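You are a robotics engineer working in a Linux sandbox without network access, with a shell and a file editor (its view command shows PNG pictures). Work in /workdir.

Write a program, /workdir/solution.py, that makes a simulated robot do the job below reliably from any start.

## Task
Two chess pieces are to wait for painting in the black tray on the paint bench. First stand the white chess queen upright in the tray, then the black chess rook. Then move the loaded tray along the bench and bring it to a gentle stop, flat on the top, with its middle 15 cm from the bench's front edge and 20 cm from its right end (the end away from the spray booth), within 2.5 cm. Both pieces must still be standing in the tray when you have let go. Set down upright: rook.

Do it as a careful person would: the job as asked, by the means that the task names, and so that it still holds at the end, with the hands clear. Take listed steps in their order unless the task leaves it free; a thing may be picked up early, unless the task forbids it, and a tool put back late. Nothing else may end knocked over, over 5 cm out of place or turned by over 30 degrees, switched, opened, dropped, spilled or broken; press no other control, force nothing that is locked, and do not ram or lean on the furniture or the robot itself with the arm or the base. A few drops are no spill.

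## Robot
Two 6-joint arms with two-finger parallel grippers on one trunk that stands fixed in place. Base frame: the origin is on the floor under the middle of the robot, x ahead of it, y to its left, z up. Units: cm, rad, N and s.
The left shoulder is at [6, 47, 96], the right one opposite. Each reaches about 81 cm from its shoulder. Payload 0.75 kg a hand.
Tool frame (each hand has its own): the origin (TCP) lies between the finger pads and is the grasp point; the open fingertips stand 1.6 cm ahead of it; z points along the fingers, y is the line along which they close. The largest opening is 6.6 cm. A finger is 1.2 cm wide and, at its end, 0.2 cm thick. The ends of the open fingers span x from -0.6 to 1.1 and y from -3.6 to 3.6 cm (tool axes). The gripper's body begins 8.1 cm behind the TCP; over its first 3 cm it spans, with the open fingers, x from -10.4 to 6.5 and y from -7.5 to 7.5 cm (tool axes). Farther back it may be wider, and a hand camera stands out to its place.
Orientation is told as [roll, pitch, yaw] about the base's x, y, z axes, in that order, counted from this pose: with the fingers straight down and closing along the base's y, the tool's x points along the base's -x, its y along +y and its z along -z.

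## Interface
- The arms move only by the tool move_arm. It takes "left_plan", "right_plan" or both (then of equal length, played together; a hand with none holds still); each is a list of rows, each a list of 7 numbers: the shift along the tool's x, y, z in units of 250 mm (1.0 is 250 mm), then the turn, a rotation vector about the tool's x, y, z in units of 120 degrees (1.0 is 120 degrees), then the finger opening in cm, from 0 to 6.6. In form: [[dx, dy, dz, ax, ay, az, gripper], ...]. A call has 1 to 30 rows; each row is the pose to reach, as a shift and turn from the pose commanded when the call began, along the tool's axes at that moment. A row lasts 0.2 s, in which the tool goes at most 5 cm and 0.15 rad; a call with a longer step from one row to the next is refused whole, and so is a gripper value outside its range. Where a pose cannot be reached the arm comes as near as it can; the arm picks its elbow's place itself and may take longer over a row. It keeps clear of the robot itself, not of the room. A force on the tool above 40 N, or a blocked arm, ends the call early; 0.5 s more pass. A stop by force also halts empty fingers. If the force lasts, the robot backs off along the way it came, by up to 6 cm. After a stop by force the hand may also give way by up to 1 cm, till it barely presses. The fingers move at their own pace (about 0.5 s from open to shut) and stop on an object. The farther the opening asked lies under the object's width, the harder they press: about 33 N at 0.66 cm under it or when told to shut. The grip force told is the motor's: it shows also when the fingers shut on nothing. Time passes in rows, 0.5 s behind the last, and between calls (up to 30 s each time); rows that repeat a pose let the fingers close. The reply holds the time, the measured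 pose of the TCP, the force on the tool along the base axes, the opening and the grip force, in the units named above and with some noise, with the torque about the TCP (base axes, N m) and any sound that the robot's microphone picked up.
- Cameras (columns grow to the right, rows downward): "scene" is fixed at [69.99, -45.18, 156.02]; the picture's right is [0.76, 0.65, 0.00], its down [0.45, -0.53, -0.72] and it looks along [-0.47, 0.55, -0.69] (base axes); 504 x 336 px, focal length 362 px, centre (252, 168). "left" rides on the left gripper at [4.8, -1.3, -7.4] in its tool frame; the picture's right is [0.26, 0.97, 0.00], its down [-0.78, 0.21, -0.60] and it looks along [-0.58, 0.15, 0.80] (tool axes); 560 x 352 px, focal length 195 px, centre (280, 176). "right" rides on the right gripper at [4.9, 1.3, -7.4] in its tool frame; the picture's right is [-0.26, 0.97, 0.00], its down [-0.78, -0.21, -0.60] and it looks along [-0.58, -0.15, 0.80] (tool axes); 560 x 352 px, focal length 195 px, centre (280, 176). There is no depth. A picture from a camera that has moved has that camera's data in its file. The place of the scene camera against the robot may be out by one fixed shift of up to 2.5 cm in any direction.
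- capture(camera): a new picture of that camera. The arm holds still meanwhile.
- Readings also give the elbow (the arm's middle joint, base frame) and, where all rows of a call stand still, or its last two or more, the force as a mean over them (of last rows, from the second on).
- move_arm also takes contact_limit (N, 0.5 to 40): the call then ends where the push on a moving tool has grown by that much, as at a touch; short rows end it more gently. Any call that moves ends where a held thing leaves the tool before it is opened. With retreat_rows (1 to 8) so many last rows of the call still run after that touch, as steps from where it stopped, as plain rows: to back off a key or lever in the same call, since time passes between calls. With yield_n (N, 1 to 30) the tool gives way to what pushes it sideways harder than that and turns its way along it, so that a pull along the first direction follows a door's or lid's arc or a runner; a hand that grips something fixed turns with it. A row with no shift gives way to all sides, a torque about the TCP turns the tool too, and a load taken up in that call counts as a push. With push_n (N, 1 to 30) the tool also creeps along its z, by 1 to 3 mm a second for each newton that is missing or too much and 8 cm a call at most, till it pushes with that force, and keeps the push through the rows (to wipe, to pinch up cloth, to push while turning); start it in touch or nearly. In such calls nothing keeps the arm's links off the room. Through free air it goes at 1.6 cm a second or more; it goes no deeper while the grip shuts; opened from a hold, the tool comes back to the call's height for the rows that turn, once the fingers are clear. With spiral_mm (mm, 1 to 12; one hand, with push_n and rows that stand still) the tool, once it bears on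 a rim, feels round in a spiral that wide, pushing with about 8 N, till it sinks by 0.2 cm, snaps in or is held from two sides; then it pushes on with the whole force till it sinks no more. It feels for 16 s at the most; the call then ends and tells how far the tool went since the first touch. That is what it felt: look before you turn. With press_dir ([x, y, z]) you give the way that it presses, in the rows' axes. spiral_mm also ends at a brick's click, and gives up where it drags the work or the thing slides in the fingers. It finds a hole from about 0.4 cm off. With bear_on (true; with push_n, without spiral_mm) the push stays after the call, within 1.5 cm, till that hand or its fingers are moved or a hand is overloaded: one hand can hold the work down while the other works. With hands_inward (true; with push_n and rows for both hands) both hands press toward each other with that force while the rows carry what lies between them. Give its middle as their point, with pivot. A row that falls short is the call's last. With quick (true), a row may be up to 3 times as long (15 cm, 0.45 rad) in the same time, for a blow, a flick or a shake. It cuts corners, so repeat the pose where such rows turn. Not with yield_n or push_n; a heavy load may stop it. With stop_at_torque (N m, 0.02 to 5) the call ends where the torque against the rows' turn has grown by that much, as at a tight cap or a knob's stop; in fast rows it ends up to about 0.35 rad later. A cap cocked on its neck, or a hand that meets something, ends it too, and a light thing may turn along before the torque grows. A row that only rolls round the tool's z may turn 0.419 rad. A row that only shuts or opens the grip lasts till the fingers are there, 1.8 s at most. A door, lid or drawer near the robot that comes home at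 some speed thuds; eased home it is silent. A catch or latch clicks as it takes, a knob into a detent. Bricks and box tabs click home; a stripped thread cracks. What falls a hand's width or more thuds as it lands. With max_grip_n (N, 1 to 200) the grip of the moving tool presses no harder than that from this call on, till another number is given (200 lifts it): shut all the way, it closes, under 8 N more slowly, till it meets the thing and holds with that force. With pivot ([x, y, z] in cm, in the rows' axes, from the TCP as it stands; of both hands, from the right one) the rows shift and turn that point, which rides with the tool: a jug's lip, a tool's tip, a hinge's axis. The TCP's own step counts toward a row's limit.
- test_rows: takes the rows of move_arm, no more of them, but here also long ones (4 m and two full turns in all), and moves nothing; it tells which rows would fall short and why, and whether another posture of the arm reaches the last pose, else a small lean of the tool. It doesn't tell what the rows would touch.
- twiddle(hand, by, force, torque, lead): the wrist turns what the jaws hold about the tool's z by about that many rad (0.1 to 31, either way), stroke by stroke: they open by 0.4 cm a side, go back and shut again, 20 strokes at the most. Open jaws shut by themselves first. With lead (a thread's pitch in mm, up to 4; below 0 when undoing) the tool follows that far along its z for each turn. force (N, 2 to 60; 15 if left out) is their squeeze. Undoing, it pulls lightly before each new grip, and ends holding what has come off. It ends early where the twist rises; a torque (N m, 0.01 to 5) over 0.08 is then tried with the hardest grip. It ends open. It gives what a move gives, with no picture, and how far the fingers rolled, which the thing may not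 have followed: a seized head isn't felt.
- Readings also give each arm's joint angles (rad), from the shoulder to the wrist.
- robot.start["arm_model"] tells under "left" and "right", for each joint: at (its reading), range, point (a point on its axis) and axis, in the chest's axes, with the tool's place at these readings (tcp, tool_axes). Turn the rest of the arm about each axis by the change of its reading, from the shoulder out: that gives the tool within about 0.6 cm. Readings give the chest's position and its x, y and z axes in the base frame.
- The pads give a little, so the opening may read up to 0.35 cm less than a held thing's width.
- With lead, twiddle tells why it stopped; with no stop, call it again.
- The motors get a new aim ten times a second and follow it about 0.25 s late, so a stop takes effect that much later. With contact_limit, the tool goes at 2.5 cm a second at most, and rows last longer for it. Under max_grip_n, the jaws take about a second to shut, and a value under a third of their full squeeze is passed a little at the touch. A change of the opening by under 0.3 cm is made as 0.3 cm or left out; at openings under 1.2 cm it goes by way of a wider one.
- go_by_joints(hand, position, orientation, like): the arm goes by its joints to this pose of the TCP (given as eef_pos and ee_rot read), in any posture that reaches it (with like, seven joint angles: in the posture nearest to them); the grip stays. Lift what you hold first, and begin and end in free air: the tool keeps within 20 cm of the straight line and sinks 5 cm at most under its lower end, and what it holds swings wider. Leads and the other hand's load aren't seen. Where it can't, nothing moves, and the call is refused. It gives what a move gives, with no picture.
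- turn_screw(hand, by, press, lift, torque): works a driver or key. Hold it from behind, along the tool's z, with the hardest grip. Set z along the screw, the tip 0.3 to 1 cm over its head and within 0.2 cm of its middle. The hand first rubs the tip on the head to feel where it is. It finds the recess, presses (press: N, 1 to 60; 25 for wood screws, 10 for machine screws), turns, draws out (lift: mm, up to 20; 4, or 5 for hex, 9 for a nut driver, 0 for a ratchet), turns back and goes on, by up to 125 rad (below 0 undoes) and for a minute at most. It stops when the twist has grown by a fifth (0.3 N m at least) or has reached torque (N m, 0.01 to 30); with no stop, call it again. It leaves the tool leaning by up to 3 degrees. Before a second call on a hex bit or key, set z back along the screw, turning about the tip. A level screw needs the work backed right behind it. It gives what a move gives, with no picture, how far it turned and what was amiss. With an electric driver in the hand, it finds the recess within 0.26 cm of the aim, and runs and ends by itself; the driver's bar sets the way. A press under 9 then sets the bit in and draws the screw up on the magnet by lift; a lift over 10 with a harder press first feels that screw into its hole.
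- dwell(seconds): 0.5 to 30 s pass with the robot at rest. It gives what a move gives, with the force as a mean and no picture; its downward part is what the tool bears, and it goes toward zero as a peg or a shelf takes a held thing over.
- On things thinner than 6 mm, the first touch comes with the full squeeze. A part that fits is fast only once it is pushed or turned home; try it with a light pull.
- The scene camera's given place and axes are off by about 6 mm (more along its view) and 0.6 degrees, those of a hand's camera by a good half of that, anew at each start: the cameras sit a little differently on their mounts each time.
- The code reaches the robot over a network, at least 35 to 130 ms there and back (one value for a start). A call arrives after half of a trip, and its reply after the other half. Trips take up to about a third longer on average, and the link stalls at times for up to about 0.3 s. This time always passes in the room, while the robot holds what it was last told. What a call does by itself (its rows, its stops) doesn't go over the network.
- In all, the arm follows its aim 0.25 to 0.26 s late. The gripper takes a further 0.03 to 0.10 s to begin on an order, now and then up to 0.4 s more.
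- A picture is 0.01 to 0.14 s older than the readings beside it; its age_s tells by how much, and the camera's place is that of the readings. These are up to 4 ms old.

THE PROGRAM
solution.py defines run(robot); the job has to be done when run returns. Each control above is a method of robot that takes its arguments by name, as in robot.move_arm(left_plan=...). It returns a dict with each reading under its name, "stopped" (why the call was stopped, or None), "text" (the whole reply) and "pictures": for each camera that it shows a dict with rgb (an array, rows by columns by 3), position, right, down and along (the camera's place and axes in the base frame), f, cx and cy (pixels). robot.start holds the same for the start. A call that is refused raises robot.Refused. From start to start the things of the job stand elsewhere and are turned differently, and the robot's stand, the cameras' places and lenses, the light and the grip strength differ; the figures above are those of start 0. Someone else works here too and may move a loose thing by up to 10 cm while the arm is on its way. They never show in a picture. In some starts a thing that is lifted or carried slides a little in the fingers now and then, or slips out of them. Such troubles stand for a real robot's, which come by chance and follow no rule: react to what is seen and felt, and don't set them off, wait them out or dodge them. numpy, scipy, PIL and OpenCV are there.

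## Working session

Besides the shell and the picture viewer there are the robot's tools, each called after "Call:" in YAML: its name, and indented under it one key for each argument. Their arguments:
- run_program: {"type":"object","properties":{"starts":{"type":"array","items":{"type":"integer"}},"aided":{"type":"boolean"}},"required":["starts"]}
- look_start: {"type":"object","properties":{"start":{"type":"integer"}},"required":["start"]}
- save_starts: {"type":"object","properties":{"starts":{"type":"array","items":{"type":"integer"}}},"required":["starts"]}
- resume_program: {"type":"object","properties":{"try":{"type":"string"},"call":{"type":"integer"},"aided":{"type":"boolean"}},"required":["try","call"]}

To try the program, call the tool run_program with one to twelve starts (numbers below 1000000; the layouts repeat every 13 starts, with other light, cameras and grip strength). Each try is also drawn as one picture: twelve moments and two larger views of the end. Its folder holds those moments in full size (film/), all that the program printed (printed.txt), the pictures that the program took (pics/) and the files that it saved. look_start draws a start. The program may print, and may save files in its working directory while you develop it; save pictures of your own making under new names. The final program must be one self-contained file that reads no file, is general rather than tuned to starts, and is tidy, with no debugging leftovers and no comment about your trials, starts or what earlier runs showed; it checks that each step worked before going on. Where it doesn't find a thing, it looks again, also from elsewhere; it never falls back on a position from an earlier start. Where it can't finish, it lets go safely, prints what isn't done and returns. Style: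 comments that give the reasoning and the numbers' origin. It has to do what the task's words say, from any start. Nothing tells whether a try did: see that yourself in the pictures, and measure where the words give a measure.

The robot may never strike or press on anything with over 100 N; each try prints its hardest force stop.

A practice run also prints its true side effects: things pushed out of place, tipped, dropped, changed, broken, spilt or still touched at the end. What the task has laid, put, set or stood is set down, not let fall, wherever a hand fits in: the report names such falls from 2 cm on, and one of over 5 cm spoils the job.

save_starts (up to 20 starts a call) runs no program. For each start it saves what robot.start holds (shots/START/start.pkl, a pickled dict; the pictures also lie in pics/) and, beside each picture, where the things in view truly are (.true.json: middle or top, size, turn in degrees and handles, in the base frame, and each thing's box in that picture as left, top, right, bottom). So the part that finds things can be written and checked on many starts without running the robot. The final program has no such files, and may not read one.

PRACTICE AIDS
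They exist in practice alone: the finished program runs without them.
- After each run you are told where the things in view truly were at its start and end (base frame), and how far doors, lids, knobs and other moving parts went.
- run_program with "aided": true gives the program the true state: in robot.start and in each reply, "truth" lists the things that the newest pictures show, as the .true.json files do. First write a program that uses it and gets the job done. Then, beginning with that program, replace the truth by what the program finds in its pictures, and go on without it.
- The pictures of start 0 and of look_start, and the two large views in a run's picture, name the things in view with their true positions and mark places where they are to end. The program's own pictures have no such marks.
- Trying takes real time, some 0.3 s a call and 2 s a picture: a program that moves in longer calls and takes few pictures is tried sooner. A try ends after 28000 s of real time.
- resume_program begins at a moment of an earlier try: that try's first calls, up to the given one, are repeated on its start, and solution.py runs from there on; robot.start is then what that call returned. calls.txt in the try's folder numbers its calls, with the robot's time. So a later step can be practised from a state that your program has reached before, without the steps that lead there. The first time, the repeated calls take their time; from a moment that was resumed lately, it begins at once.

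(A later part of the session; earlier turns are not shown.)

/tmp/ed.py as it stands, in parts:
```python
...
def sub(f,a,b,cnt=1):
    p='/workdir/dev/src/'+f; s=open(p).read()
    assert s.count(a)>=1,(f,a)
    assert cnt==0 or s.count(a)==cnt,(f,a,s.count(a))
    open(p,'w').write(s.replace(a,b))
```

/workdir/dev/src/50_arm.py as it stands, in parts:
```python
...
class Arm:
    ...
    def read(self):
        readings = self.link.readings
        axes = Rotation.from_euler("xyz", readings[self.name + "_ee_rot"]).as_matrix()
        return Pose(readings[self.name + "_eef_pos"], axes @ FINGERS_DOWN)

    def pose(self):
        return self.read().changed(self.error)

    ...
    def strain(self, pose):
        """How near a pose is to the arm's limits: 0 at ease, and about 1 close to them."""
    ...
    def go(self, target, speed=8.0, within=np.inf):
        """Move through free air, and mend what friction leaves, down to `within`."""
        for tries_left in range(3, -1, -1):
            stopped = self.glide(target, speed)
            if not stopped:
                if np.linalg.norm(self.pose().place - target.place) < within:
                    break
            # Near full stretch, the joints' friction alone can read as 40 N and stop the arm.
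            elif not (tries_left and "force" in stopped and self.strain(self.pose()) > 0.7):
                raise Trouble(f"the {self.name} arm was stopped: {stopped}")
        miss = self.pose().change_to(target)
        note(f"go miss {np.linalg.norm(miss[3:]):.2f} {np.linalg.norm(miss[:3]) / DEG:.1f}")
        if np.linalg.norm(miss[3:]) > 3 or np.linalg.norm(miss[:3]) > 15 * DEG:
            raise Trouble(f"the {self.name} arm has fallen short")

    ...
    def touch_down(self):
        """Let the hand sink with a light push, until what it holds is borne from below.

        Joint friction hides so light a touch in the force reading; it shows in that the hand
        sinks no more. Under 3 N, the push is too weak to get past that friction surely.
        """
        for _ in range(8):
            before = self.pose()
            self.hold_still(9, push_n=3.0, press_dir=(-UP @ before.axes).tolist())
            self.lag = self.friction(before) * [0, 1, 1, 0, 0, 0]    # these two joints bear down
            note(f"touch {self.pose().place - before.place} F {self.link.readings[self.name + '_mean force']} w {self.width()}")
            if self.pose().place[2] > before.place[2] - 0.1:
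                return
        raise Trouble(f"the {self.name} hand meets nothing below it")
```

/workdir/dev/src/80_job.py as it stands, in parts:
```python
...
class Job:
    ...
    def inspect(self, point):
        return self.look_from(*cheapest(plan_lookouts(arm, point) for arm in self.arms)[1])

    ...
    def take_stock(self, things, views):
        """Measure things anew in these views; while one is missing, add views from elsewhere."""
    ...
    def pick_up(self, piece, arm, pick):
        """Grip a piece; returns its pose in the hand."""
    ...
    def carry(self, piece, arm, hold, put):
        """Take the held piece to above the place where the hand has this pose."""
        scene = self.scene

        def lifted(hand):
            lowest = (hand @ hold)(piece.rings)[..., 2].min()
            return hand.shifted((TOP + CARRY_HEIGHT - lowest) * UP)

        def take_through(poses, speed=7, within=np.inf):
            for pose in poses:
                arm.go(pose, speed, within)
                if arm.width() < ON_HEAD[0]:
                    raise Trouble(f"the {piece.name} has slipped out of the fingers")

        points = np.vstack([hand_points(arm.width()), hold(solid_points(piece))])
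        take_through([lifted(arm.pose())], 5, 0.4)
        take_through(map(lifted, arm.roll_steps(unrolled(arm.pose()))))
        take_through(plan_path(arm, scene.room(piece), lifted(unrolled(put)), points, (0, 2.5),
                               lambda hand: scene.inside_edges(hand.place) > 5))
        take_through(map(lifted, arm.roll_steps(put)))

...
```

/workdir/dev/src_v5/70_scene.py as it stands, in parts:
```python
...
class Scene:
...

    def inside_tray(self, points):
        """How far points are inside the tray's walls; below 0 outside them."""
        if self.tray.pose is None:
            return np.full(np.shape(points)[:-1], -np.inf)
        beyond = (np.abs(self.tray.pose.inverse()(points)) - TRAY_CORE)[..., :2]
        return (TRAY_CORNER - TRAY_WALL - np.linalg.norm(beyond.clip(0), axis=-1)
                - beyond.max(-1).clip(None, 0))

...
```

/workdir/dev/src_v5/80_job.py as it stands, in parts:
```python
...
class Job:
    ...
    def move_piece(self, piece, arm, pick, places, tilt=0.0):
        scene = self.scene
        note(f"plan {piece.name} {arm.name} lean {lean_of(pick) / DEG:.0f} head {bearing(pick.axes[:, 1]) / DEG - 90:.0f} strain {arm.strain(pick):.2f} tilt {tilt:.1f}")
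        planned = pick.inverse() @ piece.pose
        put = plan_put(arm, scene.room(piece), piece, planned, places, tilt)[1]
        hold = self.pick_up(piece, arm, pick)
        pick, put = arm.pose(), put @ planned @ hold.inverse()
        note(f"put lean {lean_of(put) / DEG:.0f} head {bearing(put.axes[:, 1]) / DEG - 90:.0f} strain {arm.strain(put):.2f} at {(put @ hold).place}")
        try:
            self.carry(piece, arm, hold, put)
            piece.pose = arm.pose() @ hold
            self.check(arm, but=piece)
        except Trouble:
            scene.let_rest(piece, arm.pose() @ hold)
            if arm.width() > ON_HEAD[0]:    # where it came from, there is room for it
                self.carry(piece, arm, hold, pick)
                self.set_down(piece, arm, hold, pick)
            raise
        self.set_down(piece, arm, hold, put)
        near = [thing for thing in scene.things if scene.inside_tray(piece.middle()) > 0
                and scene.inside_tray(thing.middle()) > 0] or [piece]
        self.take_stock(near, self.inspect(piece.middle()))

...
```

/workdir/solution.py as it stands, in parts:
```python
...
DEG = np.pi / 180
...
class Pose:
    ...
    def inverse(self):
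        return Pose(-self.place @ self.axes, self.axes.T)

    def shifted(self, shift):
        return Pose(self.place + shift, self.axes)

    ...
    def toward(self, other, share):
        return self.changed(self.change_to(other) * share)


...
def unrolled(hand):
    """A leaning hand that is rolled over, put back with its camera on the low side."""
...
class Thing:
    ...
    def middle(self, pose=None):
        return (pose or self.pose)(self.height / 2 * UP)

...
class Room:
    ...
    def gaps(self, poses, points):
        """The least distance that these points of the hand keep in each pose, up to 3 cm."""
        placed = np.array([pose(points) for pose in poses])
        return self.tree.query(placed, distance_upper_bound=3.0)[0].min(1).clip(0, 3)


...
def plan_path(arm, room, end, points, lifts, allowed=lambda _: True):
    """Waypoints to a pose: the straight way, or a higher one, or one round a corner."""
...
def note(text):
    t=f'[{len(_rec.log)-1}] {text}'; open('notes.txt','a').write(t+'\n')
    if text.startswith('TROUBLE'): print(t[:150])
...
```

```bash
cd /workdir/dev; cat > /tmp/e.py <<'EOF'
exec(open('/tmp/ed.py').read())
sub('50_arm.py',"self.link.readings[self.name + '_mean force']","self.link.readings.get(self.name + '_mean force')")
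sub('70_scene.py','''    def inside_tray(self, points):''','''    def inward(self, point, cm):
        """The shift that takes a point at least so far from the front edge and the right end."""
        return self.corner.axes[:, :2] @ (cm - self.corner.inverse()(point)[:2]).clip(0)

    def inside_tray(self, points):''')
sub('80_job.py','''        """Take the held piece to above the place where the hand has this pose."""
        scene = self.scene
''','''        """Take the held piece to above the place where the hand has this pose."""
        scene, room, start = self.scene, self.scene.room(piece), arm.pose()
''')
sub('80_job.py','''        take_through([lifted(arm.pose())], 5, 0.4)
''','''        # A piece that falls ends up to 5 cm away, so one by an edge is lifted away from that.
        clear = lifted(start).shifted(scene.inward(start.place, 6))
        way = [start.toward(clear, step / 6) for step in range(1, 7)]
        free = room.gaps(way, points).min() > 1 and arm.strain(clear) < 1
        take_through([clear if free else lifted(start)], 5, 0.4)
        note(f"lift inward {scene.inward(start.place, 6)} {free}")
''')
sub('80_job.py','plan_path(arm, scene.room(piece), lifted(unrolled(put))','plan_path(arm, room, lifted(unrolled(put))')
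EOF
python /tmp/e.py; python mk.py dev; sed -n '/^def grips/,/^def plan_slide/p;/def release/,/def slide_tray/p' ../solution.py | grep -v "note("
```

```text
1739 lines
def grips(piece, lean, tilt):
    """Extra costs and poses of a hand with this lean, for bringing a piece to that tilt.

    To stand, it has to be held squarely by its head. If it is only to lie elsewhere, any grip on
    its middle will do; but a skewed one twists it round in the jaws, and so costs most.
    """
    head, floor = piece.pose(piece.head * UP), piece.pose(piece.rings)[..., 2].min()
    along = 0.0 if piece.upright() else bearing(piece.pose.axes[:, 2])
    spots = [(0.0, head, skew) for skew in (HEADINGS if piece.upright() else (0.0, np.pi))]
    if tilt:
        spots += [(1 + 4 * np.sin(2 * skew) ** 2, piece.middle(), skew) for skew in HEADINGS]
    for extra, spot, skew in spots:
        axes = hand_axes(along + skew, lean)
        hand = Pose(spot - axes @ PAD, axes)
        # The tips stay 0.25 cm over the floor. A flat hand is for reaching far, and gains
        # 0.8 cm more by gripping with the tips.
        too_deep = (floor + 0.25 - hand([TIP_NEAR, TIP_FAR])[:, 2].min()) / np.cos(lean)
        yield extra, backed(hand, max(too_deep, 0.8 * (lean > 60 * DEG)))


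def plan_put(arm, room, piece, hold, places, tilt):
    """The cost, and the hand's pose for setting the held piece down at one of the places.

    A piece that is laid down gets its head toward the robot, as far as the wrist can turn it:
    the arms can stand it up only if it points within some 80 degrees of that.
    """
    hands = [(0.3 * rank + (4 * abs(spin - np.pi) if tilt else 0),
              piece.resting(place, spin, tilt) @ hold.inverse())
             for rank, place in enumerate(places) for spin in HEADINGS]
    return cheapest((extra + cost_of(arm, room, hand, PIECE_OPENING), hand)
                    for extra, hand in hands)


def plan_move(arms, room, piece, places, tilt):
    """The cost, and the easiest arm and grip for bringing a piece to one of the places."""
    plans = []
    for arm, lean in itertools.product(arms, LEANS):
        cost, pick = cheapest((extra + cost_of(arm, room, hand, opening_for(piece, hand)), hand)
                              for extra, hand in grips(piece, lean, tilt))
        if cost < np.inf:
            cost += plan_put(arm, room, piece, pick.inverse() @ piece.pose, places, tilt)[0]
            plans.append((cost, (arm, pick)))
    return cheapest(plans)


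def plan_slide(arms, scene, way):
    def release(self, arm):
        """Open the jaws no wider than there is room for, and draw the hand back and up."""
        arm.set_jaws(arm.opening or next((opening for opening in (WALL_OPENING, PIECE_OPENING)
                                          if opening > arm.width() + 1.5), WIDE_OPEN))
        if arm.pose().place[2] < TOP + LOOK_HEIGHT - 4:
            arm.go(backed(arm.pose()), 6)
            self.look(arm)
        rise = TOP + LOOK_HEIGHT - 2 - arm.pose().place[2]
        if rise > 0.5:
            arm.go(arm.pose().shifted(rise * UP), 8)

    def pick_up(self, piece, arm, pick):
        """Grip a piece; returns its pose in the hand."""
        planned = pick.inverse() @ piece.pose
        self.travel(arm, backed(pick))
        arm.set_jaws(opening_for(piece, pick))
        self.aim_at(piece, arm, 0.6)
        arm.go(piece.pose @ planned.inverse(), 6, 0.25)
        if piece.upright():
            self.aim_at(piece, arm, 0.3)
        miss = arm.pose().place - (piece.pose @ planned.inverse()).place
        if np.linalg.norm(miss) > 1.0:
            raise Trouble(f"the hand has missed the {piece.name}")
        if not piece.upright():    # the tips have to get under its middle, 0.9 cm over the floor
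            arm.touch_down()
        hold = arm.pose().inverse() @ piece.pose
        hold.place[1] = planned.place[1]    # the jaws draw it to their middle
        self.grip(arm, ON_HEAD if piece.upright() else ON_LYING, f"the {piece.name}")
        return hold

    def carry(self, piece, arm, hold, put):
        """Take the held piece to above the place where the hand has this pose."""
        scene, room, start = self.scene, self.scene.room(piece), arm.pose()

        def lifted(hand):
            lowest = (hand @ hold)(piece.rings)[..., 2].min()
            return hand.shifted((TOP + CARRY_HEIGHT - lowest) * UP)

        def take_through(poses, speed=7, within=np.inf):
            for pose in poses:
                arm.go(pose, speed, within)
                if arm.width() < ON_HEAD[0]:
                    raise Trouble(f"the {piece.name} has slipped out of the fingers")

        points = np.vstack([hand_points(arm.width()), hold(solid_points(piece))])
        # A piece that falls ends up to 5 cm away, so one by an edge is lifted away from that.
        clear = lifted(start).shifted(scene.inward(start.place, 6))
        way = [start.toward(clear, step / 6) for step in range(1, 7)]
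        free = room.gaps(way, points).min() > 1 and arm.strain(clear) < 1
        take_through([clear if free else lifted(start)], 5, 0.4)
        take_through(map(lifted, arm.roll_steps(unrolled(arm.pose()))))
        take_through(plan_path(arm, room, lifted(unrolled(put)), points, (0, 2.5),
                               lambda hand: scene.inside_edges(hand.place) > 5))
        take_through(map(lifted, arm.roll_steps(put)))

    def set_down(self, piece, arm, hold, put):
        """The last of the way goes by feel, as the piece may hang lower than it was gripped."""
        arm.go(put.shifted(MOST_SLIDE * UP), 4)
        arm.touch_down()
        self.scene.let_rest(piece, arm.pose() @ hold)
        self.aloft = None
        self.release(arm)

    def move_piece(self, piece, arm, pick, places, tilt=0.0):
        scene = self.scene
        planned = pick.inverse() @ piece.pose
        put = plan_put(arm, scene.room(piece), piece, planned, places, tilt)[1]
        hold, self.aloft = self.pick_up(piece, arm, pick), piece
        pick, put = arm.pose(), put @ planned @ hold.inverse()
        try:
            self.carry(piece, arm, hold, put)
            piece.pose = arm.pose() @ hold
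            self.check(arm, but=piece)
        except Trouble:
            scene.let_rest(piece, arm.pose() @ hold)
            if arm.width() > ON_HEAD[0]:    # where it came from, there is room for it
                self.carry(piece, arm, hold, pick)
                self.set_down(piece, arm, hold, pick)
            raise
        self.set_down(piece, arm, hold, put)
        near = [thing for thing in scene.things if scene.inside_tray(piece.middle()) > 0
                and scene.inside_tray(thing.middle()) > 0] or [piece]
        self.take_stock(near, self.inspect(piece.middle()))

    def bring(self, piece):
        """One move of the piece toward standing in the tray.

        It goes by way of the bare bench if it is lying, or if that makes both moves much easier.
        """
        scene, room, self.aloft = self.scene, self.scene.room(piece), None
        spare = scene.free_places(piece, lambda place: max(
            np.linalg.norm(place - arm.shoulder) for arm in self.arms))
        if not piece.upright():
            ways = [(0.0, spare, 0.0), (20.0, spare, LYING)]
        elif spare and np.linalg.norm(spare[0] - piece.pose.place) > 6:
            ways = [(0.0, scene.slots(piece), 0.0), (2.0, spare, 0.0)]
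        else:
            ways = [(0.0, scene.slots(piece), 0.0)]
        least, best = np.inf, None
        for extra, places, tilt in ways:
            if extra < least:
                cost, plan = plan_move(self.arms, room, piece, places, tilt)
                if cost + extra < least:
                    least, best = cost + extra, (*plan, places, tilt)
        if best is None:
            raise Trouble(f"no hand can get at the {piece.name}")
        self.move_piece(piece, *best)

    def slide_tray(self):
```

Call:
run_program:
  starts: [177,182,190,195,171,172,173,174,175,176]

```text
start 177: the program ran to its end; ended at 198 s after 90 calls; force stops 0; side effects: none; picture: runs/032_start177/film.png
truly, at the start (base frame, cm): printed queen middle [37.2, -3.0, 92.9], turned 116.0 degrees; vat top [55.4, 13.9, 90.4], turned 90.0 degrees; printed rook middle [35.9, 1.8, 92.3], turned 131.0 degrees; resin vat middle [55.4, 13.9, 91.5], turned 90.0 degrees; paint bench front top top [48.5, 12.5, 90.0], turned -90.0 degrees; printed mount middle [48.7, -19.5, 91.0], turned 90.0 degrees; sponge middle [67.0, -10.0, 91.6]; paint bench second drawer middle [55.0, 7.3, 76.8], slid to 0.0 (shut 0.0, open 36.0)
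truly, at the end (base frame, cm): printed queen middle [50.4, -7.6, 93.3], turned 147.0 degrees; vat top [49.9, -4.8, 90.4], turned 91.0 degrees; printed rook middle [50.4, -2.0, 92.7], turned 149.0 degrees; resin vat middle [49.9, -4.8, 91.5], turned 91.0 degrees; paint bench front top top [48.5, 12.5, 90.0], turned -90.0 degrees; printed mount middle [48.7, -19.5, 91.0], turned 90.0 degrees
truly, parts that move: paint bench second drawer slides from 0 (shut) to 360 (open) mm: 0 at the start, 0 to 0 on the way, 0 at the end; spray cleaner trigger turns from 0 (shut) to 20 (open) degrees: -0 at the start, -0 to -0 on the way, -0 at the end
Done.

start 182: the program ran to its end; ended at 209 s after 94 calls; force stops 0; side effects: none; picture: runs/032_start182/film.png
truly, at the start (base frame, cm): printed queen middle [25.6, 10.1, 92.9], turned -157.0 degrees; vat top [45.9, 12.9, 90.4], turned 90.0 degrees; printed rook middle [42.1, -10.7, 92.3], turned 168.0 degrees; resin vat middle [45.9, 12.9, 91.5], turned 90.0 degrees; paint bench front top top [38.5, 12.5, 90.0], turned -90.0 degrees; printed mount middle [40.5, -19.5, 91.0], turned 90.0 degrees; sponge middle [57.0, -10.0, 91.6]; paint bench second drawer middle [45.0, 7.3, 76.8], slid to 0.0 (shut 0.0, open 36.0)
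truly, at the end (base frame, cm): printed queen middle [40.2, -8.1, 93.3], turned -142.0 degrees; vat top [39.9, -5.0, 90.4], turned 91.0 degrees; printed rook middle [39.7, -2.2, 92.7], turned -177.0 degrees; resin vat middle [39.9, -5.0, 91.5], turned 91.0 degrees; paint bench front top top [38.5, 12.5, 90.0], turned -90.0 degrees; printed mount middle [40.5, -19.5, 91.0], turned 90.0 degrees; spray booth power switch middle [54.9, 57.0, 120.9], turned to -11.0 degrees (shut -11.0, open 11.0)
truly, parts that move: paint bench second drawer slides from 0 (shut) to 360 (open) mm: 0 at the start, 0 to 0 on the way, 0 at the end; spray booth power switch turns from -11 (shut) to 11 (open) degrees: -11 at the start, -11 to -11 on the way, -11 at the end; spray cleaner trigger turns from 0 (shut) to 20 (open) degrees: -0 at the start, -0 to -0 on the way, -0 at the end
Done.

start 190: the program ran to its end; ended at 202 s after 90 calls; force stops 0; side effects: none; picture: runs/032_start190/film.png
truly, at the start (base frame, cm): printed queen middle [37.2, -3.0, 92.9], turned 116.0 degrees; vat top [55.4, 13.9, 90.4], turned 90.0 degrees; printed rook middle [35.9, 1.8, 92.3], turned 131.0 degrees; resin vat middle [55.4, 13.9, 91.5], turned 90.0 degrees; paint bench front top top [48.5, 12.5, 90.0], turned -90.0 degrees; printed mount middle [48.7, -19.5, 91.0], turned 90.0 degrees; sponge middle [67.0, -10.0, 91.6]; paint bench second drawer middle [55.0, 7.3, 76.8], slid to 0.0 (shut 0.0, open 36.0)
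truly, at the end (base frame, cm): printed queen middle [50.2, -7.0, 93.3], turned 145.0 degrees; vat top [49.9, -4.5, 90.4], turned 90.0 degrees; printed rook middle [50.1, -2.0, 92.7], turned 134.0 degrees; resin vat middle [49.9, -4.5, 91.5], turned 90.0 degrees; paint bench front top top [48.5, 12.5, 90.0], turned -90.0 degrees; printed mount middle [48.7, -19.5, 91.0], turned 90.0 degrees
truly, parts that move: paint bench second drawer slides from 0 (shut) to 360 (open) mm: 0 at the start, 0 to 0 on the way, 0 at the end; spray cleaner trigger turns from 0 (shut) to 20 (open) degrees: -0 at the start, -0 to -0 on the way, -0 at the end
Done.

start 195: the program ran to its end; ended at 257 s after 116 calls; force stops 0; side effects: none; picture: runs/032_start195/film.png
truly, at the start (base frame, cm): printed queen middle [25.6, 10.1, 92.9], turned -157.0 degrees; vat top [45.9, 12.9, 90.4], turned 90.0 degrees; printed rook middle [42.1, -10.7, 92.3], turned 168.0 degrees; resin vat middle [45.9, 12.9, 91.5], turned 90.0 degrees; paint bench front top top [38.5, 12.5, 90.0], turned -90.0 degrees; printed mount middle [40.5, -19.5, 91.0], turned 90.0 degrees; sponge middle [57.0, -10.0, 91.6]; paint bench second drawer middle [45.0, 7.3, 76.8], slid to 0.0 (shut 0.0, open 36.0)
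truly, at the end (base frame, cm): printed queen middle [40.5, -7.6, 93.3], turned -139.0 degrees; vat top [40.0, -4.8, 90.4], turned 90.0 degrees; printed rook middle [40.4, -1.9, 92.7], turned 156.0 degrees; resin vat middle [40.0, -4.8, 91.5], turned 90.0 degrees; paint bench front top top [38.5, 12.5, 90.0], turned -90.0 degrees; printed mount middle [40.5, -19.5, 91.0], turned 90.0 degrees
truly, parts that move: paint bench second drawer slides from 0 (shut) to 360 (open) mm: 0 at the start, 0 to 0 on the way, 0 at the end; spray cleaner trigger turns from 0 (shut) to 20 (open) degrees: -0 at the start, -0 to -0 on the way, -0 at the end
Setback: the rook is not where it was.
Done.

start 171: the program ran to its end; ended at 225 s after 98 calls; force stops 0; side effects: none; picture: runs/032_start171/film.png
truly, at the start (base frame, cm): printed queen middle [33.5, -6.6, 92.9], turned -172.0 degrees; vat top [34.5, 23.3, 90.4], turned 90.0 degrees; printed rook middle [36.8, -13.1, 92.3], turned -138.0 degrees; resin vat middle [34.5, 23.3, 91.5], turned 90.0 degrees; paint bench front top top [38.5, 7.5, 90.0], turned -90.0 degrees; printed mount middle [48.3, -24.5, 91.0], turned 90.0 degrees; sponge middle [57.0, -15.0, 91.6]; paint bench second drawer middle [45.0, 2.3, 76.8], slid to 0.0 (shut 0.0, open 36.0)
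truly, at the end (base frame, cm): printed queen middle [38.3, -12.0, 93.3], turned -165.0 degrees; vat top [39.0, -9.7, 90.4], turned 85.0 degrees; printed rook middle [39.2, -6.8, 92.7], turned -145.0 degrees; resin vat middle [39.0, -9.7, 91.5], turned 85.0 degrees; paint bench front top top [38.5, 7.5, 90.0], turned -90.0 degrees; printed mount middle [48.3, -24.5, 91.0], turned 90.0 degrees; sponge middle [57.0, -15.0, 91.6]
truly, parts that move: paint bench second drawer slides from 0 (shut) to 360 (open) mm: 0 at the start, 0 to 0 on the way, 0 at the end; spray cleaner trigger turns from 0 (shut) to 20 (open) degrees: -0 at the start, -0 to -0 on the way, -0 at the end; paint bench first drawer slides from 0 (shut) to 360 (open) mm: 0 at the start, 0 to 0 on the way, 0 at the end
Done.

start 172: the program ran to its end; ended at 264 s after 120 calls; force stops 0; side effects: none; picture: runs/032_start172/film.png
truly, at the start (base frame, cm): printed queen middle [41.1, -1.9, 92.9], turned -42.0 degrees; vat top [48.2, 10.3, 90.4], turned 90.0 degrees; printed rook middle [41.6, -8.3, 92.3], turned -168.0 degrees; resin vat middle [48.2, 10.3, 91.5], turned 90.0 degrees; paint bench front top top [43.5, 12.5, 90.0], turned -90.0 degrees; printed mount middle [55.0, -19.5, 91.0], turned 90.0 degrees; paint bench second drawer middle [50.0, 7.3, 76.8], slid to 0.0 (shut 0.0, open 36.0); sponge middle [62.0, -10.0, 91.6]
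truly, at the end (base frame, cm): printed queen middle [44.8, -7.2, 93.3], turned -42.0 degrees; vat top [44.7, -4.7, 90.4], turned 90.0 degrees; printed rook middle [45.1, -1.8, 92.7], turned -161.0 degrees; resin vat middle [44.7, -4.7, 91.5], turned 90.0 degrees; paint bench front top top [43.5, 12.5, 90.0], turned -90.0 degrees; printed mount middle [55.0, -19.5, 91.0], turned 90.0 degrees
truly, parts that move: paint bench second drawer slides from 0 (shut) to 360 (open) mm: 0 at the start, 0 to 0 on the way, 0 at the end; spray cleaner trigger turns from 0 (shut) to 20 (open) degrees: -0 at the start, -0 to -0 on the way, -0 at the end
Setback: the rook is not where it was.
Done.

start 173: the program ran to its end; ended at 371 s after 170 calls; force stops 0; side effects: none; picture: runs/032_start173/film.png
truly, at the start (base frame, cm): printed queen middle [50.4, -11.2, 92.9], turned 128.0 degrees; vat top [49.6, 12.4, 90.4], turned 90.0 degrees; printed rook middle [63.0, -6.3, 92.3], turned 163.0 degrees; resin vat middle [49.6, 12.4, 91.5], turned 90.0 degrees; paint bench front top top [48.5, 7.5, 90.0], turned -90.0 degrees; printed mount middle [60.2, -24.5, 91.0], turned 90.0 degrees; sponge middle [67.0, -15.0, 91.6]
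truly, at the end (base frame, cm): printed queen middle [49.1, -11.6, 93.3], turned 138.0 degrees; vat top [49.3, -9.3, 90.4], turned 86.0 degrees; printed rook middle [49.8, -6.4, 92.7], turned -179.0 degrees; resin vat middle [49.3, -9.3, 91.5], turned 86.0 degrees; paint bench front top top [48.5, 7.5, 90.0], turned -90.0 degrees; printed mount middle [60.2, -24.5, 91.0], turned 90.0 degrees
truly, parts that move: paint bench second drawer slides from 0 (shut) to 360 (open) mm: 0 at the start, 0 to 0 on the way, 0 at the end; spray cleaner trigger turns from 0 (shut) to 20 (open) degrees: -0 at the start, -0 to -0 on the way, -0 at the end
Setback: the rook is not where it was.
Done.

start 174: the program ran to its end; ended at 254 s after 114 calls; force stops 0; side effects: none; picture: runs/032_start174/film.png
truly, at the start (base frame, cm): printed queen middle [48.4, 9.4, 92.9], turned -46.0 degrees; vat top [38.4, 18.6, 90.4], turned 90.0 degrees; printed rook middle [41.8, 1.8, 92.3], turned 151.0 degrees; resin vat middle [38.4, 18.6, 91.5], turned 90.0 degrees; paint bench front top top [38.5, 17.5, 90.0], turned -90.0 degrees; printed mount middle [52.4, -14.5, 91.0], turned 90.0 degrees; sponge middle [57.0, -5.0, 91.6]; paint bench second drawer middle [45.0, 12.3, 76.8], slid to 0.0 (shut 0.0, open 36.0)
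truly, at the end (base frame, cm): printed queen middle [39.3, -2.6, 93.3], turned -50.0 degrees; vat top [39.5, 0.2, 90.4], turned 88.0 degrees; printed rook middle [39.9, 3.3, 92.7], turned 148.0 degrees; resin vat middle [39.5, 0.2, 91.5], turned 88.0 degrees; paint bench front top top [38.5, 17.5, 90.0], turned -90.0 degrees; printed mount middle [52.4, -14.5, 91.0], turned 90.0 degrees; spray booth power switch middle [54.9, 62.0, 120.9], turned to -11.0 degrees (shut -11.0, open 11.0)
truly, parts that move: paint bench second drawer slides from 0 (shut) to 360 (open) mm: 0 at the start, 0 to 0 on the way, 0 at the end; spray booth power switch turns from -11 (shut) to 11 (open) degrees: -11 at the start, -11 to -11 on the way, -11 at the end; spray cleaner trigger turns from 0 (shut) to 20 (open) degrees: -0 at the start, -0 to -0 on the way, -0 at the end
Setback: the rook is not where it was.
Done.

start 175: the program ran to its end; ended at 213 s after 93 calls; force stops 0; side effects: none; picture: runs/032_start175/film.png
truly, at the start (base frame, cm): printed queen middle [46.5, 1.0, 92.9], turned -115.0 degrees; vat top [35.9, 32.6, 90.4], turned 90.0 degrees; printed rook middle [41.6, 0.7, 92.3], turned 82.0 degrees; resin vat middle [35.9, 32.6, 91.5], turned 90.0 degrees; paint bench front top top [38.5, 17.5, 90.0], turned -90.0 degrees; paint bench second drawer middle [45.0, 12.3, 76.8], slid to 0.0 (shut 0.0, open 36.0); sponge middle [57.0, -5.0, 91.6]
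truly, at the end (base frame, cm): printed queen middle [38.7, -2.1, 93.3], turned -136.0 degrees; vat top [39.0, 0.3, 90.4], turned 87.0 degrees; printed rook middle [39.1, 3.7, 92.7], turned 95.0 degrees; resin vat middle [39.0, 0.3, 91.5], turned 87.0 degrees; paint bench front top top [38.5, 17.5, 90.0], turned -90.0 degrees; printed mount middle [50.5, -14.5, 91.0], turned 90.0 degrees
truly, parts that move: paint bench second drawer slides from 0 (shut) to 360 (open) mm: 0 at the start, 0 to 0 on the way, 0 at the end; spray cleaner trigger turns from 0 (shut) to 20 (open) degrees: -0 at the start, -0 to -0 on the way, -0 at the end; paint bench first drawer slides from 0 (shut) to 360 (open) mm: 0 at the start, 0 to 0 on the way, 0 at the end
Done.

start 176: the program ran to its end; ended at 262 s after 119 calls; force stops 0; side effects: none; picture: runs/032_start176/film.png
truly, at the start (base frame, cm): printed queen middle [51.1, 6.6, 92.9], turned 75.0 degrees; vat top [39.9, 34.1, 90.4], turned 90.0 degrees; printed rook middle [43.7, -16.0, 92.3], turned 48.0 degrees; resin vat middle [39.9, 34.1, 91.5], turned 90.0 degrees; paint bench front top top [38.5, 17.5, 90.0], turned -90.0 degrees; printed mount middle [50.3, -14.5, 91.0], turned 90.0 degrees; sponge middle [57.0, -5.0, 91.6]; paint bench second drawer middle [45.0, 12.3, 76.8], slid to 0.0 (shut 0.0, open 36.0)
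truly, at the end (base frame, cm): printed queen middle [38.5, -1.8, 93.3], turned 78.0 degrees; vat top [38.8, -0.1, 90.4], turned 88.0 degrees; printed rook middle [39.3, 3.7, 92.7], turned 60.0 degrees; resin vat middle [38.8, -0.1, 91.5], turned 88.0 degrees; paint bench front top top [38.5, 17.5, 90.0], turned -90.0 degrees; printed mount middle [50.3, -14.5, 91.0], turned 90.0 degrees
truly, parts that move: paint bench second drawer slides from 0 (shut) to 360 (open) mm: 0 at the start, 0 to 0 on the way, 0 at the end; spray cleaner trigger turns from 0 (shut) to 20 (open) degrees: -0 at the start, -0 to -0 on the way, -0 at the end
Done.
```

```bash
cd /workdir/dev; grep -h "lift inward" ../runs/032_*/notes.txt | grep -v "\[0. 0. 0.\]" ; echo; cat ../runs/03[012]_*/notes.txt | grep "go miss" | awk '{print $4,$5}' > /tmp/m.txt; wc -l < /tmp/m.txt; sort -n /tmp/m.txt | tail -8 | tr '\n' ';'; echo; sort -k2 -n /tmp/m.txt | tail -8 | tr '\n' ';'; echo
cat > /tmp/e.py <<'EOF'
exec(open('/tmp/ed.py').read())
sub('80_job.py','''        near = [thing for thing in scene.things if scene.inside_tray(piece.middle()) > 0
                and scene.inside_tray(thing.middle()) > 0] or [piece]
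        self.take_stock(near, self.inspect(piece.middle()))
''','''        load = [thing for thing in scene.things if scene.inside_tray(thing.middle()) > 0]
        self.take_stock(load if piece in load else [piece], self.inspect(piece.middle()))
''')
sub('80_job.py','''        It goes by way of the bare bench if it is lying, or if that makes both moves much easier.
        """
        scene, room, self.aloft = self.scene, self.scene.room(piece), None
''','''        It goes by way of the bare bench if it is lying, or if that makes both moves much easier.
        One that cannot be stood up from where it lies is first laid in a better place.
        """
        self.aloft = None
        scene, room = self.scene, self.scene.room(piece)
''')
sub('80_job.py','''        hold, self.aloft = self.pick_up(piece, arm, pick), piece
''','''        hold = self.pick_up(piece, arm, pick)
        self.aloft = piece
''')
sub('50_arm.py','''        if np.linalg.norm(miss[3:]) > 3 or np.linalg.norm(miss[:3]) > 15 * DEG:
''','''        # Friction leaves up to 1.5 cm and a few degrees; far more means a joint at its stop.
        if np.linalg.norm(miss[3:]) > 3 or np.linalg.norm(miss[:3]) > 15 * DEG:
''')
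EOF
python /tmp/e.py; python mk.py final; cp ../solution.py final_c.py; sed -n '/the map/,/^# ---.* things/p' ../solution.py | sed -n '/^# ---.*map/,$p' | head -290
```

```text
[56] lift inward [-0.02  1.93  0.  ] True
[31] lift inward [2.78 0.04 0.  ] True
[54] lift inward [3.99 0.05 0.  ] True
[32] lift inward [4.34 0.06 0.  ] True
[31] lift inward [2.61 0.04 0.  ] True
[53] lift inward [3.84 0.06 0.  ] True
[31] lift inward [4.18 0.08 0.  ] True

2786
1.49 4.1;1.61 2.0;1.71 1.8;1.74 2.0;1.99 2.2;4.10 0.3;16.02 55.9;17.17 56.4;
0.48 2.0;1.61 2.0;1.74 2.0;1.99 2.2;0.75 2.3;1.49 4.1;16.02 55.9;17.17 56.4;
1701 lines
# ------------------------------------------------------------------------ the bench's map

CELL = 0.25
# All of the top that the arms can reach, and a hand's width more.
GRID = np.stack(np.meshgrid(np.arange(12, 88, CELL), np.arange(-48, 60, CELL), [TOP],
                            indexing="ij"), -1)[:, :, 0]
PATCH = 12    # cells from the middle of a patch of grain to its edge


def land(places, lines):
    """Where lines of sight from these places meet the bench top."""
    return (places + lines * (TOP - places[..., 2:]) / lines[..., 2:])[..., :2]


def footprint(view):
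    """How many cm of the top one pixel spans at each cell, along the line of sight."""
    camera = view.camera()
    depth = (GRID - camera.place) @ camera.axes[:, 2]
    return np.where(depth > 1, depth ** 2 / (view.focal * (camera.place[2] - TOP)), np.inf)


def grain(view, on_top):
    """The wood's fine pattern as seen from straight above, and how well each cell is seen."""
    pixels, span = view.project(GRID), footprint(view)
    clean = cv2.morphologyEx(view.wood, cv2.MORPH_CLOSE, np.ones((3, 3))) * view.free
    clean = cv2.erode(clean, np.ones((5, 5)), borderValue=0)
    seen = ((sample(clean, pixels) > 0.9) & (span < 0.9) & on_top).astype(np.float32)
    shade = np.log(view.light + 0.03)
    shade = np.where(span < 0.15, sample(blurred(shade, 1.2), pixels), sample(shade, pixels))
    # Shadows are wider than 1.2 cm, and the seams would outweigh the grain if not clipped.
    fine, wide = (blurred(shade * seen, cm / CELL) / (blurred(seen, cm / CELL) + 1e-4)
                  for cm in (0.25, 1.2))
    return np.clip(fine - wide, -0.08, 0.08) * seen, seen


def likeness(one, other, reach):
    """Patches of one grain picture, each with its correlation at every shift in the other."""
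    wide, wide_seen = (np.pad(image, reach) for image in other)
    size = 2 * PATCH + 1
    shared = cv2.blur(one[1] * other[1], (size, size))[PATCH:-PATCH:PATCH, PATCH:-PATCH:PATCH]
    noise = size ** 2 * 0.003 ** 2
    for row, column in np.argwhere(shared > 0.45) * PATCH:
        patch, seen = (image[row:row + size, column:column + size] for image in one)
        window = np.s_[row:row + size + 2 * reach, column:column + size + 2 * reach]
        product, power, own_power = (cv2.matchTemplate(a, b, cv2.TM_CCORR) for a, b in (
            (wide[window], patch), (wide[window] ** 2, seen), (wide_seen[window], patch ** 2)))
        yield (GRID[row + PATCH, column + PATCH],
               product / np.sqrt((np.abs(power) + noise) * (np.abs(own_power) + noise)))


def matches(one, other, reach):
    """Places of the same grain in both, and weights that are weak along the fibres."""
    for place, table in likeness(one, other, reach):
        row, column = np.unravel_index(table.argmax(), table.shape)
        if table.max() < 0.6 or not (0 < row < 2 * reach and 0 < column < 2 * reach):
            continue
        near = table[row - 1:row + 2, column - 1:column + 2].astype(float)
        slope = np.array([near[2, 1] - near[0, 1], near[1, 2] - near[1, 0]]) / 2
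        skew = (near[0, 2] + near[2, 0] - near[0, 0] - near[2, 2]) / 4
        bend = np.array([[2 * near[1, 1] - near[2, 1] - near[0, 1], skew],
                         [skew, 2 * near[1, 1] - near[1, 2] - near[1, 0]]])
        sharpness, ways = np.linalg.eigh(bend)
        if sharpness[0] > 1e-3:
            shift = np.array([row, column]) - reach + np.linalg.solve(bend, slope)
            weight = (ways * np.sqrt(sharpness / (1.02 - table.max()))).T * 2.5 / CELL
            yield place, place + np.r_[shift * CELL, 0], weight


def errors_spread(degrees, cm):
    return np.repeat([degrees * DEG, cm], 3)


class GrainMap:
    """The wood grain of the bench top, against which pictures are located."""

    def __init__(self):
        self.on_top = np.ones(GRID.shape[:2], bool)
        self.clear()

    def clear(self):
        self.total, self.weight = np.zeros((2, *GRID.shape[:2]), np.float32)

    def add(self, view):
        pattern, seen = grain(view, self.on_top)
        weight = seen / (footprint(view).clip(0.2, 1) ** 2).astype(np.float32)
        self.total += pattern * weight
        self.weight += weight

    def picture(self):
        return self.total / (self.weight + 1e-6), (self.weight > 0).astype(np.float32)

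    def backdrop(self, view):
        """The pixels that have the top behind them; against wall or floor no outline is sure."""
        camera = view.camera()
        pixels = np.dstack(np.indices(view.free.shape)[::-1])[::4, ::4] + 1.5
        lines = view.rays(pixels) @ camera.axes.T
        lines[..., 2] = np.minimum(lines[..., 2], -0.01)
        top = cv2.dilate(self.on_top.astype(np.float32), np.ones((7, 7)))
        return cv2.resize(sample(top, cells_of(land(camera.place, lines))), view.free.shape[::-1])

    def search(self, views, spread):
        """Bring views of one arm near to their true poses, from as far off as `spread`."""
        reach = 32    # cells: the 8 cm that 10 degrees make at the far side of the bench
        found = [(view.camera().place, view.hand().place, place, table) for view in views
                 for place, table in likeness(grain(view, self.on_top), self.picture(), reach)]
        if len(found) < 4:
            return
        eyes, hands, places, tables = map(np.array, zip(*found))
        tables = np.pad(np.maximum(tables, 0) ** 2, ((0, 0), (1, 1), (1, 1)))

        def score(changes):
            turns = turn(changes[:, :3]).transpose(0, 2, 1)
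            landed = land(hands + changes[:, None, 3:] + (eyes - hands) @ turns,
                          (places - eyes) @ turns)
            cells = np.rint((landed - places[:, :2]) / CELL).astype(int) + reach + 1
            rows, columns = np.moveaxis(cells.clip(0, 2 * reach + 2), -1, 0)
            return tables[np.arange(len(places)), rows, columns].mean(1)

        change = climb(score, spread, 8000)[0]
        for view in views:
            view.error = view.read.change_to(view.hand().changed(change))

    def locate(self, view):
        """Set a view's true pose; returns whether enough of the grain agrees on it."""
        expected = view.error
        # The readings' error changes by up to some 2 degrees and 0.5 cm with the posture.
        spread = errors_spread(2.0, 0.5)
        self.search([view], spread)
        for reach in (6, 3):
            found = list(matches(grain(view, self.on_top), self.picture(), reach))
            if len(found) < 6:
                view.error = expected
                return False
            here, there, weights = map(np.array, zip(*found))
            rays = view.rays(view.project(here))

            def misfit(error):
                camera = view.read.changed(error) @ view.arm.mount
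                miss = land(camera.place, rays @ camera.axes.T) - there[:, :2]
                return np.r_[(weights @ miss[..., None]).ravel(), (error - expected) / spread * 2]

            fit = least_squares(misfit, view.error, x_scale=spread, loss="cauchy", f_scale=1.5)
            view.error = fit.x
        agreeing = np.sum(np.linalg.norm(fit.fun[:-6].reshape(-1, 2), axis=1) < 2)
        # A few patches may agree by chance; the more surprising the pose, the more it takes.
        located = agreeing >= min(10 + 2 * np.sum(((view.error - expected) / spread) ** 2), 30)
        if not located:
            view.error = expected
        return located

    def adjust(self, views, reach):
        """Fit all poses at once to the grain that the views share, and draw the map anew.

        The readings give the scale and the frame: an arm's error stays within about 0.7
        degrees and 0.15 cm while the hand keeps its direction, and is itself some degrees
        and some mm (in height, also whatever the top differs from TOP).
        """
        grains = [grain(view, self.on_top) for view in views]
        found = [(i, j, views[i].rays(views[i].project(here)),
                  views[j].rays(views[j].project(there)), weight)
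                 for i, j in itertools.combinations(range(len(views)), 2)
                 for here, there, weight in matches(grains[i], grains[j], reach)]
        # Two views that fit share some 90 patches of grain; by chance, under 10.
        pairs = Counter(match[:2] for match in found)
        if sum(count > 20 for count in pairs.values()) < len(views) * (len(views) - 1) / 4:
            raise Trouble("the pictures of the bench top do not fit together")
        first, second, first_rays, second_rays, weights = map(np.array, zip(*found))
        sides = np.array([view.arm.side for view in views])
        heights = np.array([view.camera().place[2] - TOP for view in views])
        own_spread = np.r_[[4 * DEG] * 3, 0.5, 0.5, 2.0]

        def misfit(flat, trust):
            errors = flat.reshape(-1, 6)
            cameras = [v.read.changed(e) @ v.arm.mount for v, e in zip(views, errors)]
            places, axes = np.array([c.place for c in cameras]), np.array([c.axes for c in cameras])
            miss = np.subtract(*(land(places[k], (axes[k] @ rays[..., None])[..., 0])
                                 for k, rays in ((first, first_rays), (second, second_rays))))
            # Counted at the first scale, or a smaller map would seem to fit better.
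            miss *= heights.mean() / (places[:, 2] - TOP).mean()
            parts = [(trust * (weights @ miss[..., None])[..., 0]).ravel()]
            for side in set(sides):
                mean = errors[sides == side].mean(0)
                parts += [((errors[sides == side] - mean) / errors_spread(0.7, 0.15)).ravel(),
                          mean / own_spread]
            return np.concatenate(parts)

        flat = np.concatenate([view.error for view in views])
        for _ in range(4):
            miss = misfit(flat, 1.0)[:2 * len(found)].reshape(-1, 2)
            trust = (1 + (miss ** 2).sum(1, keepdims=True) / 2) ** -0.5
            flat = least_squares(misfit, flat, args=(trust,), max_nfev=3,
                                 x_scale=np.tile(own_spread, len(views))).x
        self.clear()
        for view, error in zip(views, flat.reshape(-1, 6)):
            view.error = error
            self.add(view)

    def build(self, first, second):
        """Make the map from the views of two arms.

        The arms may be 10 degrees off each other, too much for patches of grain to look alike.
        So each arm's views are joined on their own, which levels them, and only then the two.
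        """
        for views in (first, second):
            self.clear()
            for last, view in zip(views[:1] + views, views):
                view.error = last.error
                self.search([view], errors_spread(2.0, 0.7))
                self.add(view)
            for reach in (8, 4):
                self.adjust(views, reach)
        self.search(first, np.r_[0.7 * DEG, 0.7 * DEG, 4 * DEG, 1.2, 1.2, 0.7])
        for reach in (8, 4):
            self.adjust(first + second, reach)


def overhead(frees, image_of, height=0.0):
    """What each view shows at this height over each cell, and how much each one counts.

    `frees` holds each view's usable pixels.
    """
    values, weights = [], []
    for view, free in frees.items():
        pixels = view.project(GRID + height * UP)
        values.append(sample(image_of(view), pixels))
        weights.append((sample(free, pixels) > 0.9) / footprint(view).clip(0.15))
    return np.array(values), np.array(weights)


def cells_of(points):
    """Column and row in the map's pictures."""
    return (points[..., 1::-1] - GRID[0, 0, 1::-1]) / CELL


def find_edge(views, middle, heading, play):
    """An edge of the top near this point, as a point on it and the heading inward from it.

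    `play` is how far the heading may be off. A view counts only where it looks out over the
    edge, for the bench's faces are wood too.
    """
    values, weights = overhead({view: view.free for view in views}, lambda view: view.cues["top"])
    outward = np.array([(view.camera().place - GRID) @ level(heading) > 1 for view in views])
    weights = weights ** 2 * outward
    top = ((values * weights).sum(0) / (weights.sum(0) + 1e-6)).astype(np.float32)
    seen = cv2.erode(weights.any(0).astype(np.float32), np.ones((3, 3)), borderValue=0)
    along = np.arange(-35, 35, 0.5)[:, None]
    for spread, depths in (([play, 10.0], (0.5, 1.5, 3.0)), ([play / 4, 0.5], (0.25, 0.6))):
        def score(changes):
            inward = (turn(changes[:, :1] * UP) @ level(heading))[:, None]
            line = middle + changes[:, 1, None, None] * inward + along * np.cross(UP, inward)
            sides = [cells_of(line + np.multiply.outer([cm, -cm], inward)) for cm in depths]
            return np.mean([(sample(top, inner) - sample(top, outer)) * sample(seen, inner)
                            * sample(seen, outer) for inner, outer in sides], 0).sum(1) * 0.5

        (angle, shift), length = climb(score, np.array(spread), 3000)
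        heading += angle
        middle = middle + shift * level(heading)
    if length < 5:    # cm of edge, if it had full contrast
        raise Trouble("an edge of the bench is not to be seen")
    return middle, heading


def find_corner(views):
    """The top's front right corner, with x across the bench and y along it.

    The search begins where the edges of a bench that suits the arms' reach would be. Far more
    of the end is seen than of the front, so the end gives the direction of both.
    """
    end, along = find_edge(views, np.array([55.0, -25.0, TOP]), np.pi / 2, 4 * DEG)
    front, across = find_edge(views, np.array([30.0, 5.0, TOP]), along - np.pi / 2, 0.0)
    return Pose(front + level(along) * ((end - front) @ level(along)), turn(across * UP))


# ------------------------------------------------------------------------------ things
        """Pictures from the stations, moved so much farther out; the map is made of them."""
        for arm in self.arms:
            arm.error = np.zeros(6)
            hand = arm.pose()
            arm.set_jaws(WIDE_OPEN)
            arm.go(Pose([PARK[0], hand.place[1], TOP + PARK[2]], hand.axes), 12)
            arm.go(self.station(arm, *PARK), 12)
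        views = []
        for arm in self.arms:
            own = []
            for x, *rest in SURVEY:
                arm.go(self.station(arm, x + farther, *rest), 12)
                own.append(self.picture(arm))
            arm.go(self.station(arm, *PARK), 12)
            calibrate_mount(arm, own)
            views += [view.classify() for view in own]
```

```bash
cd /workdir/dev; sed -i 's/Friction leaves up to 1.5 cm and a few degrees/Friction leaves up to 2 cm and a few degrees/' src/50_arm.py; python mk.py final; cp ../solution.py final_c.py; grep -n "note\|truth\|open(\|pickle" ../solution.py; md5sum ../solution.py
```

```text
1701 lines
3cec0391fdf0fdf23dc6006269145a0b  ../solution.py
```

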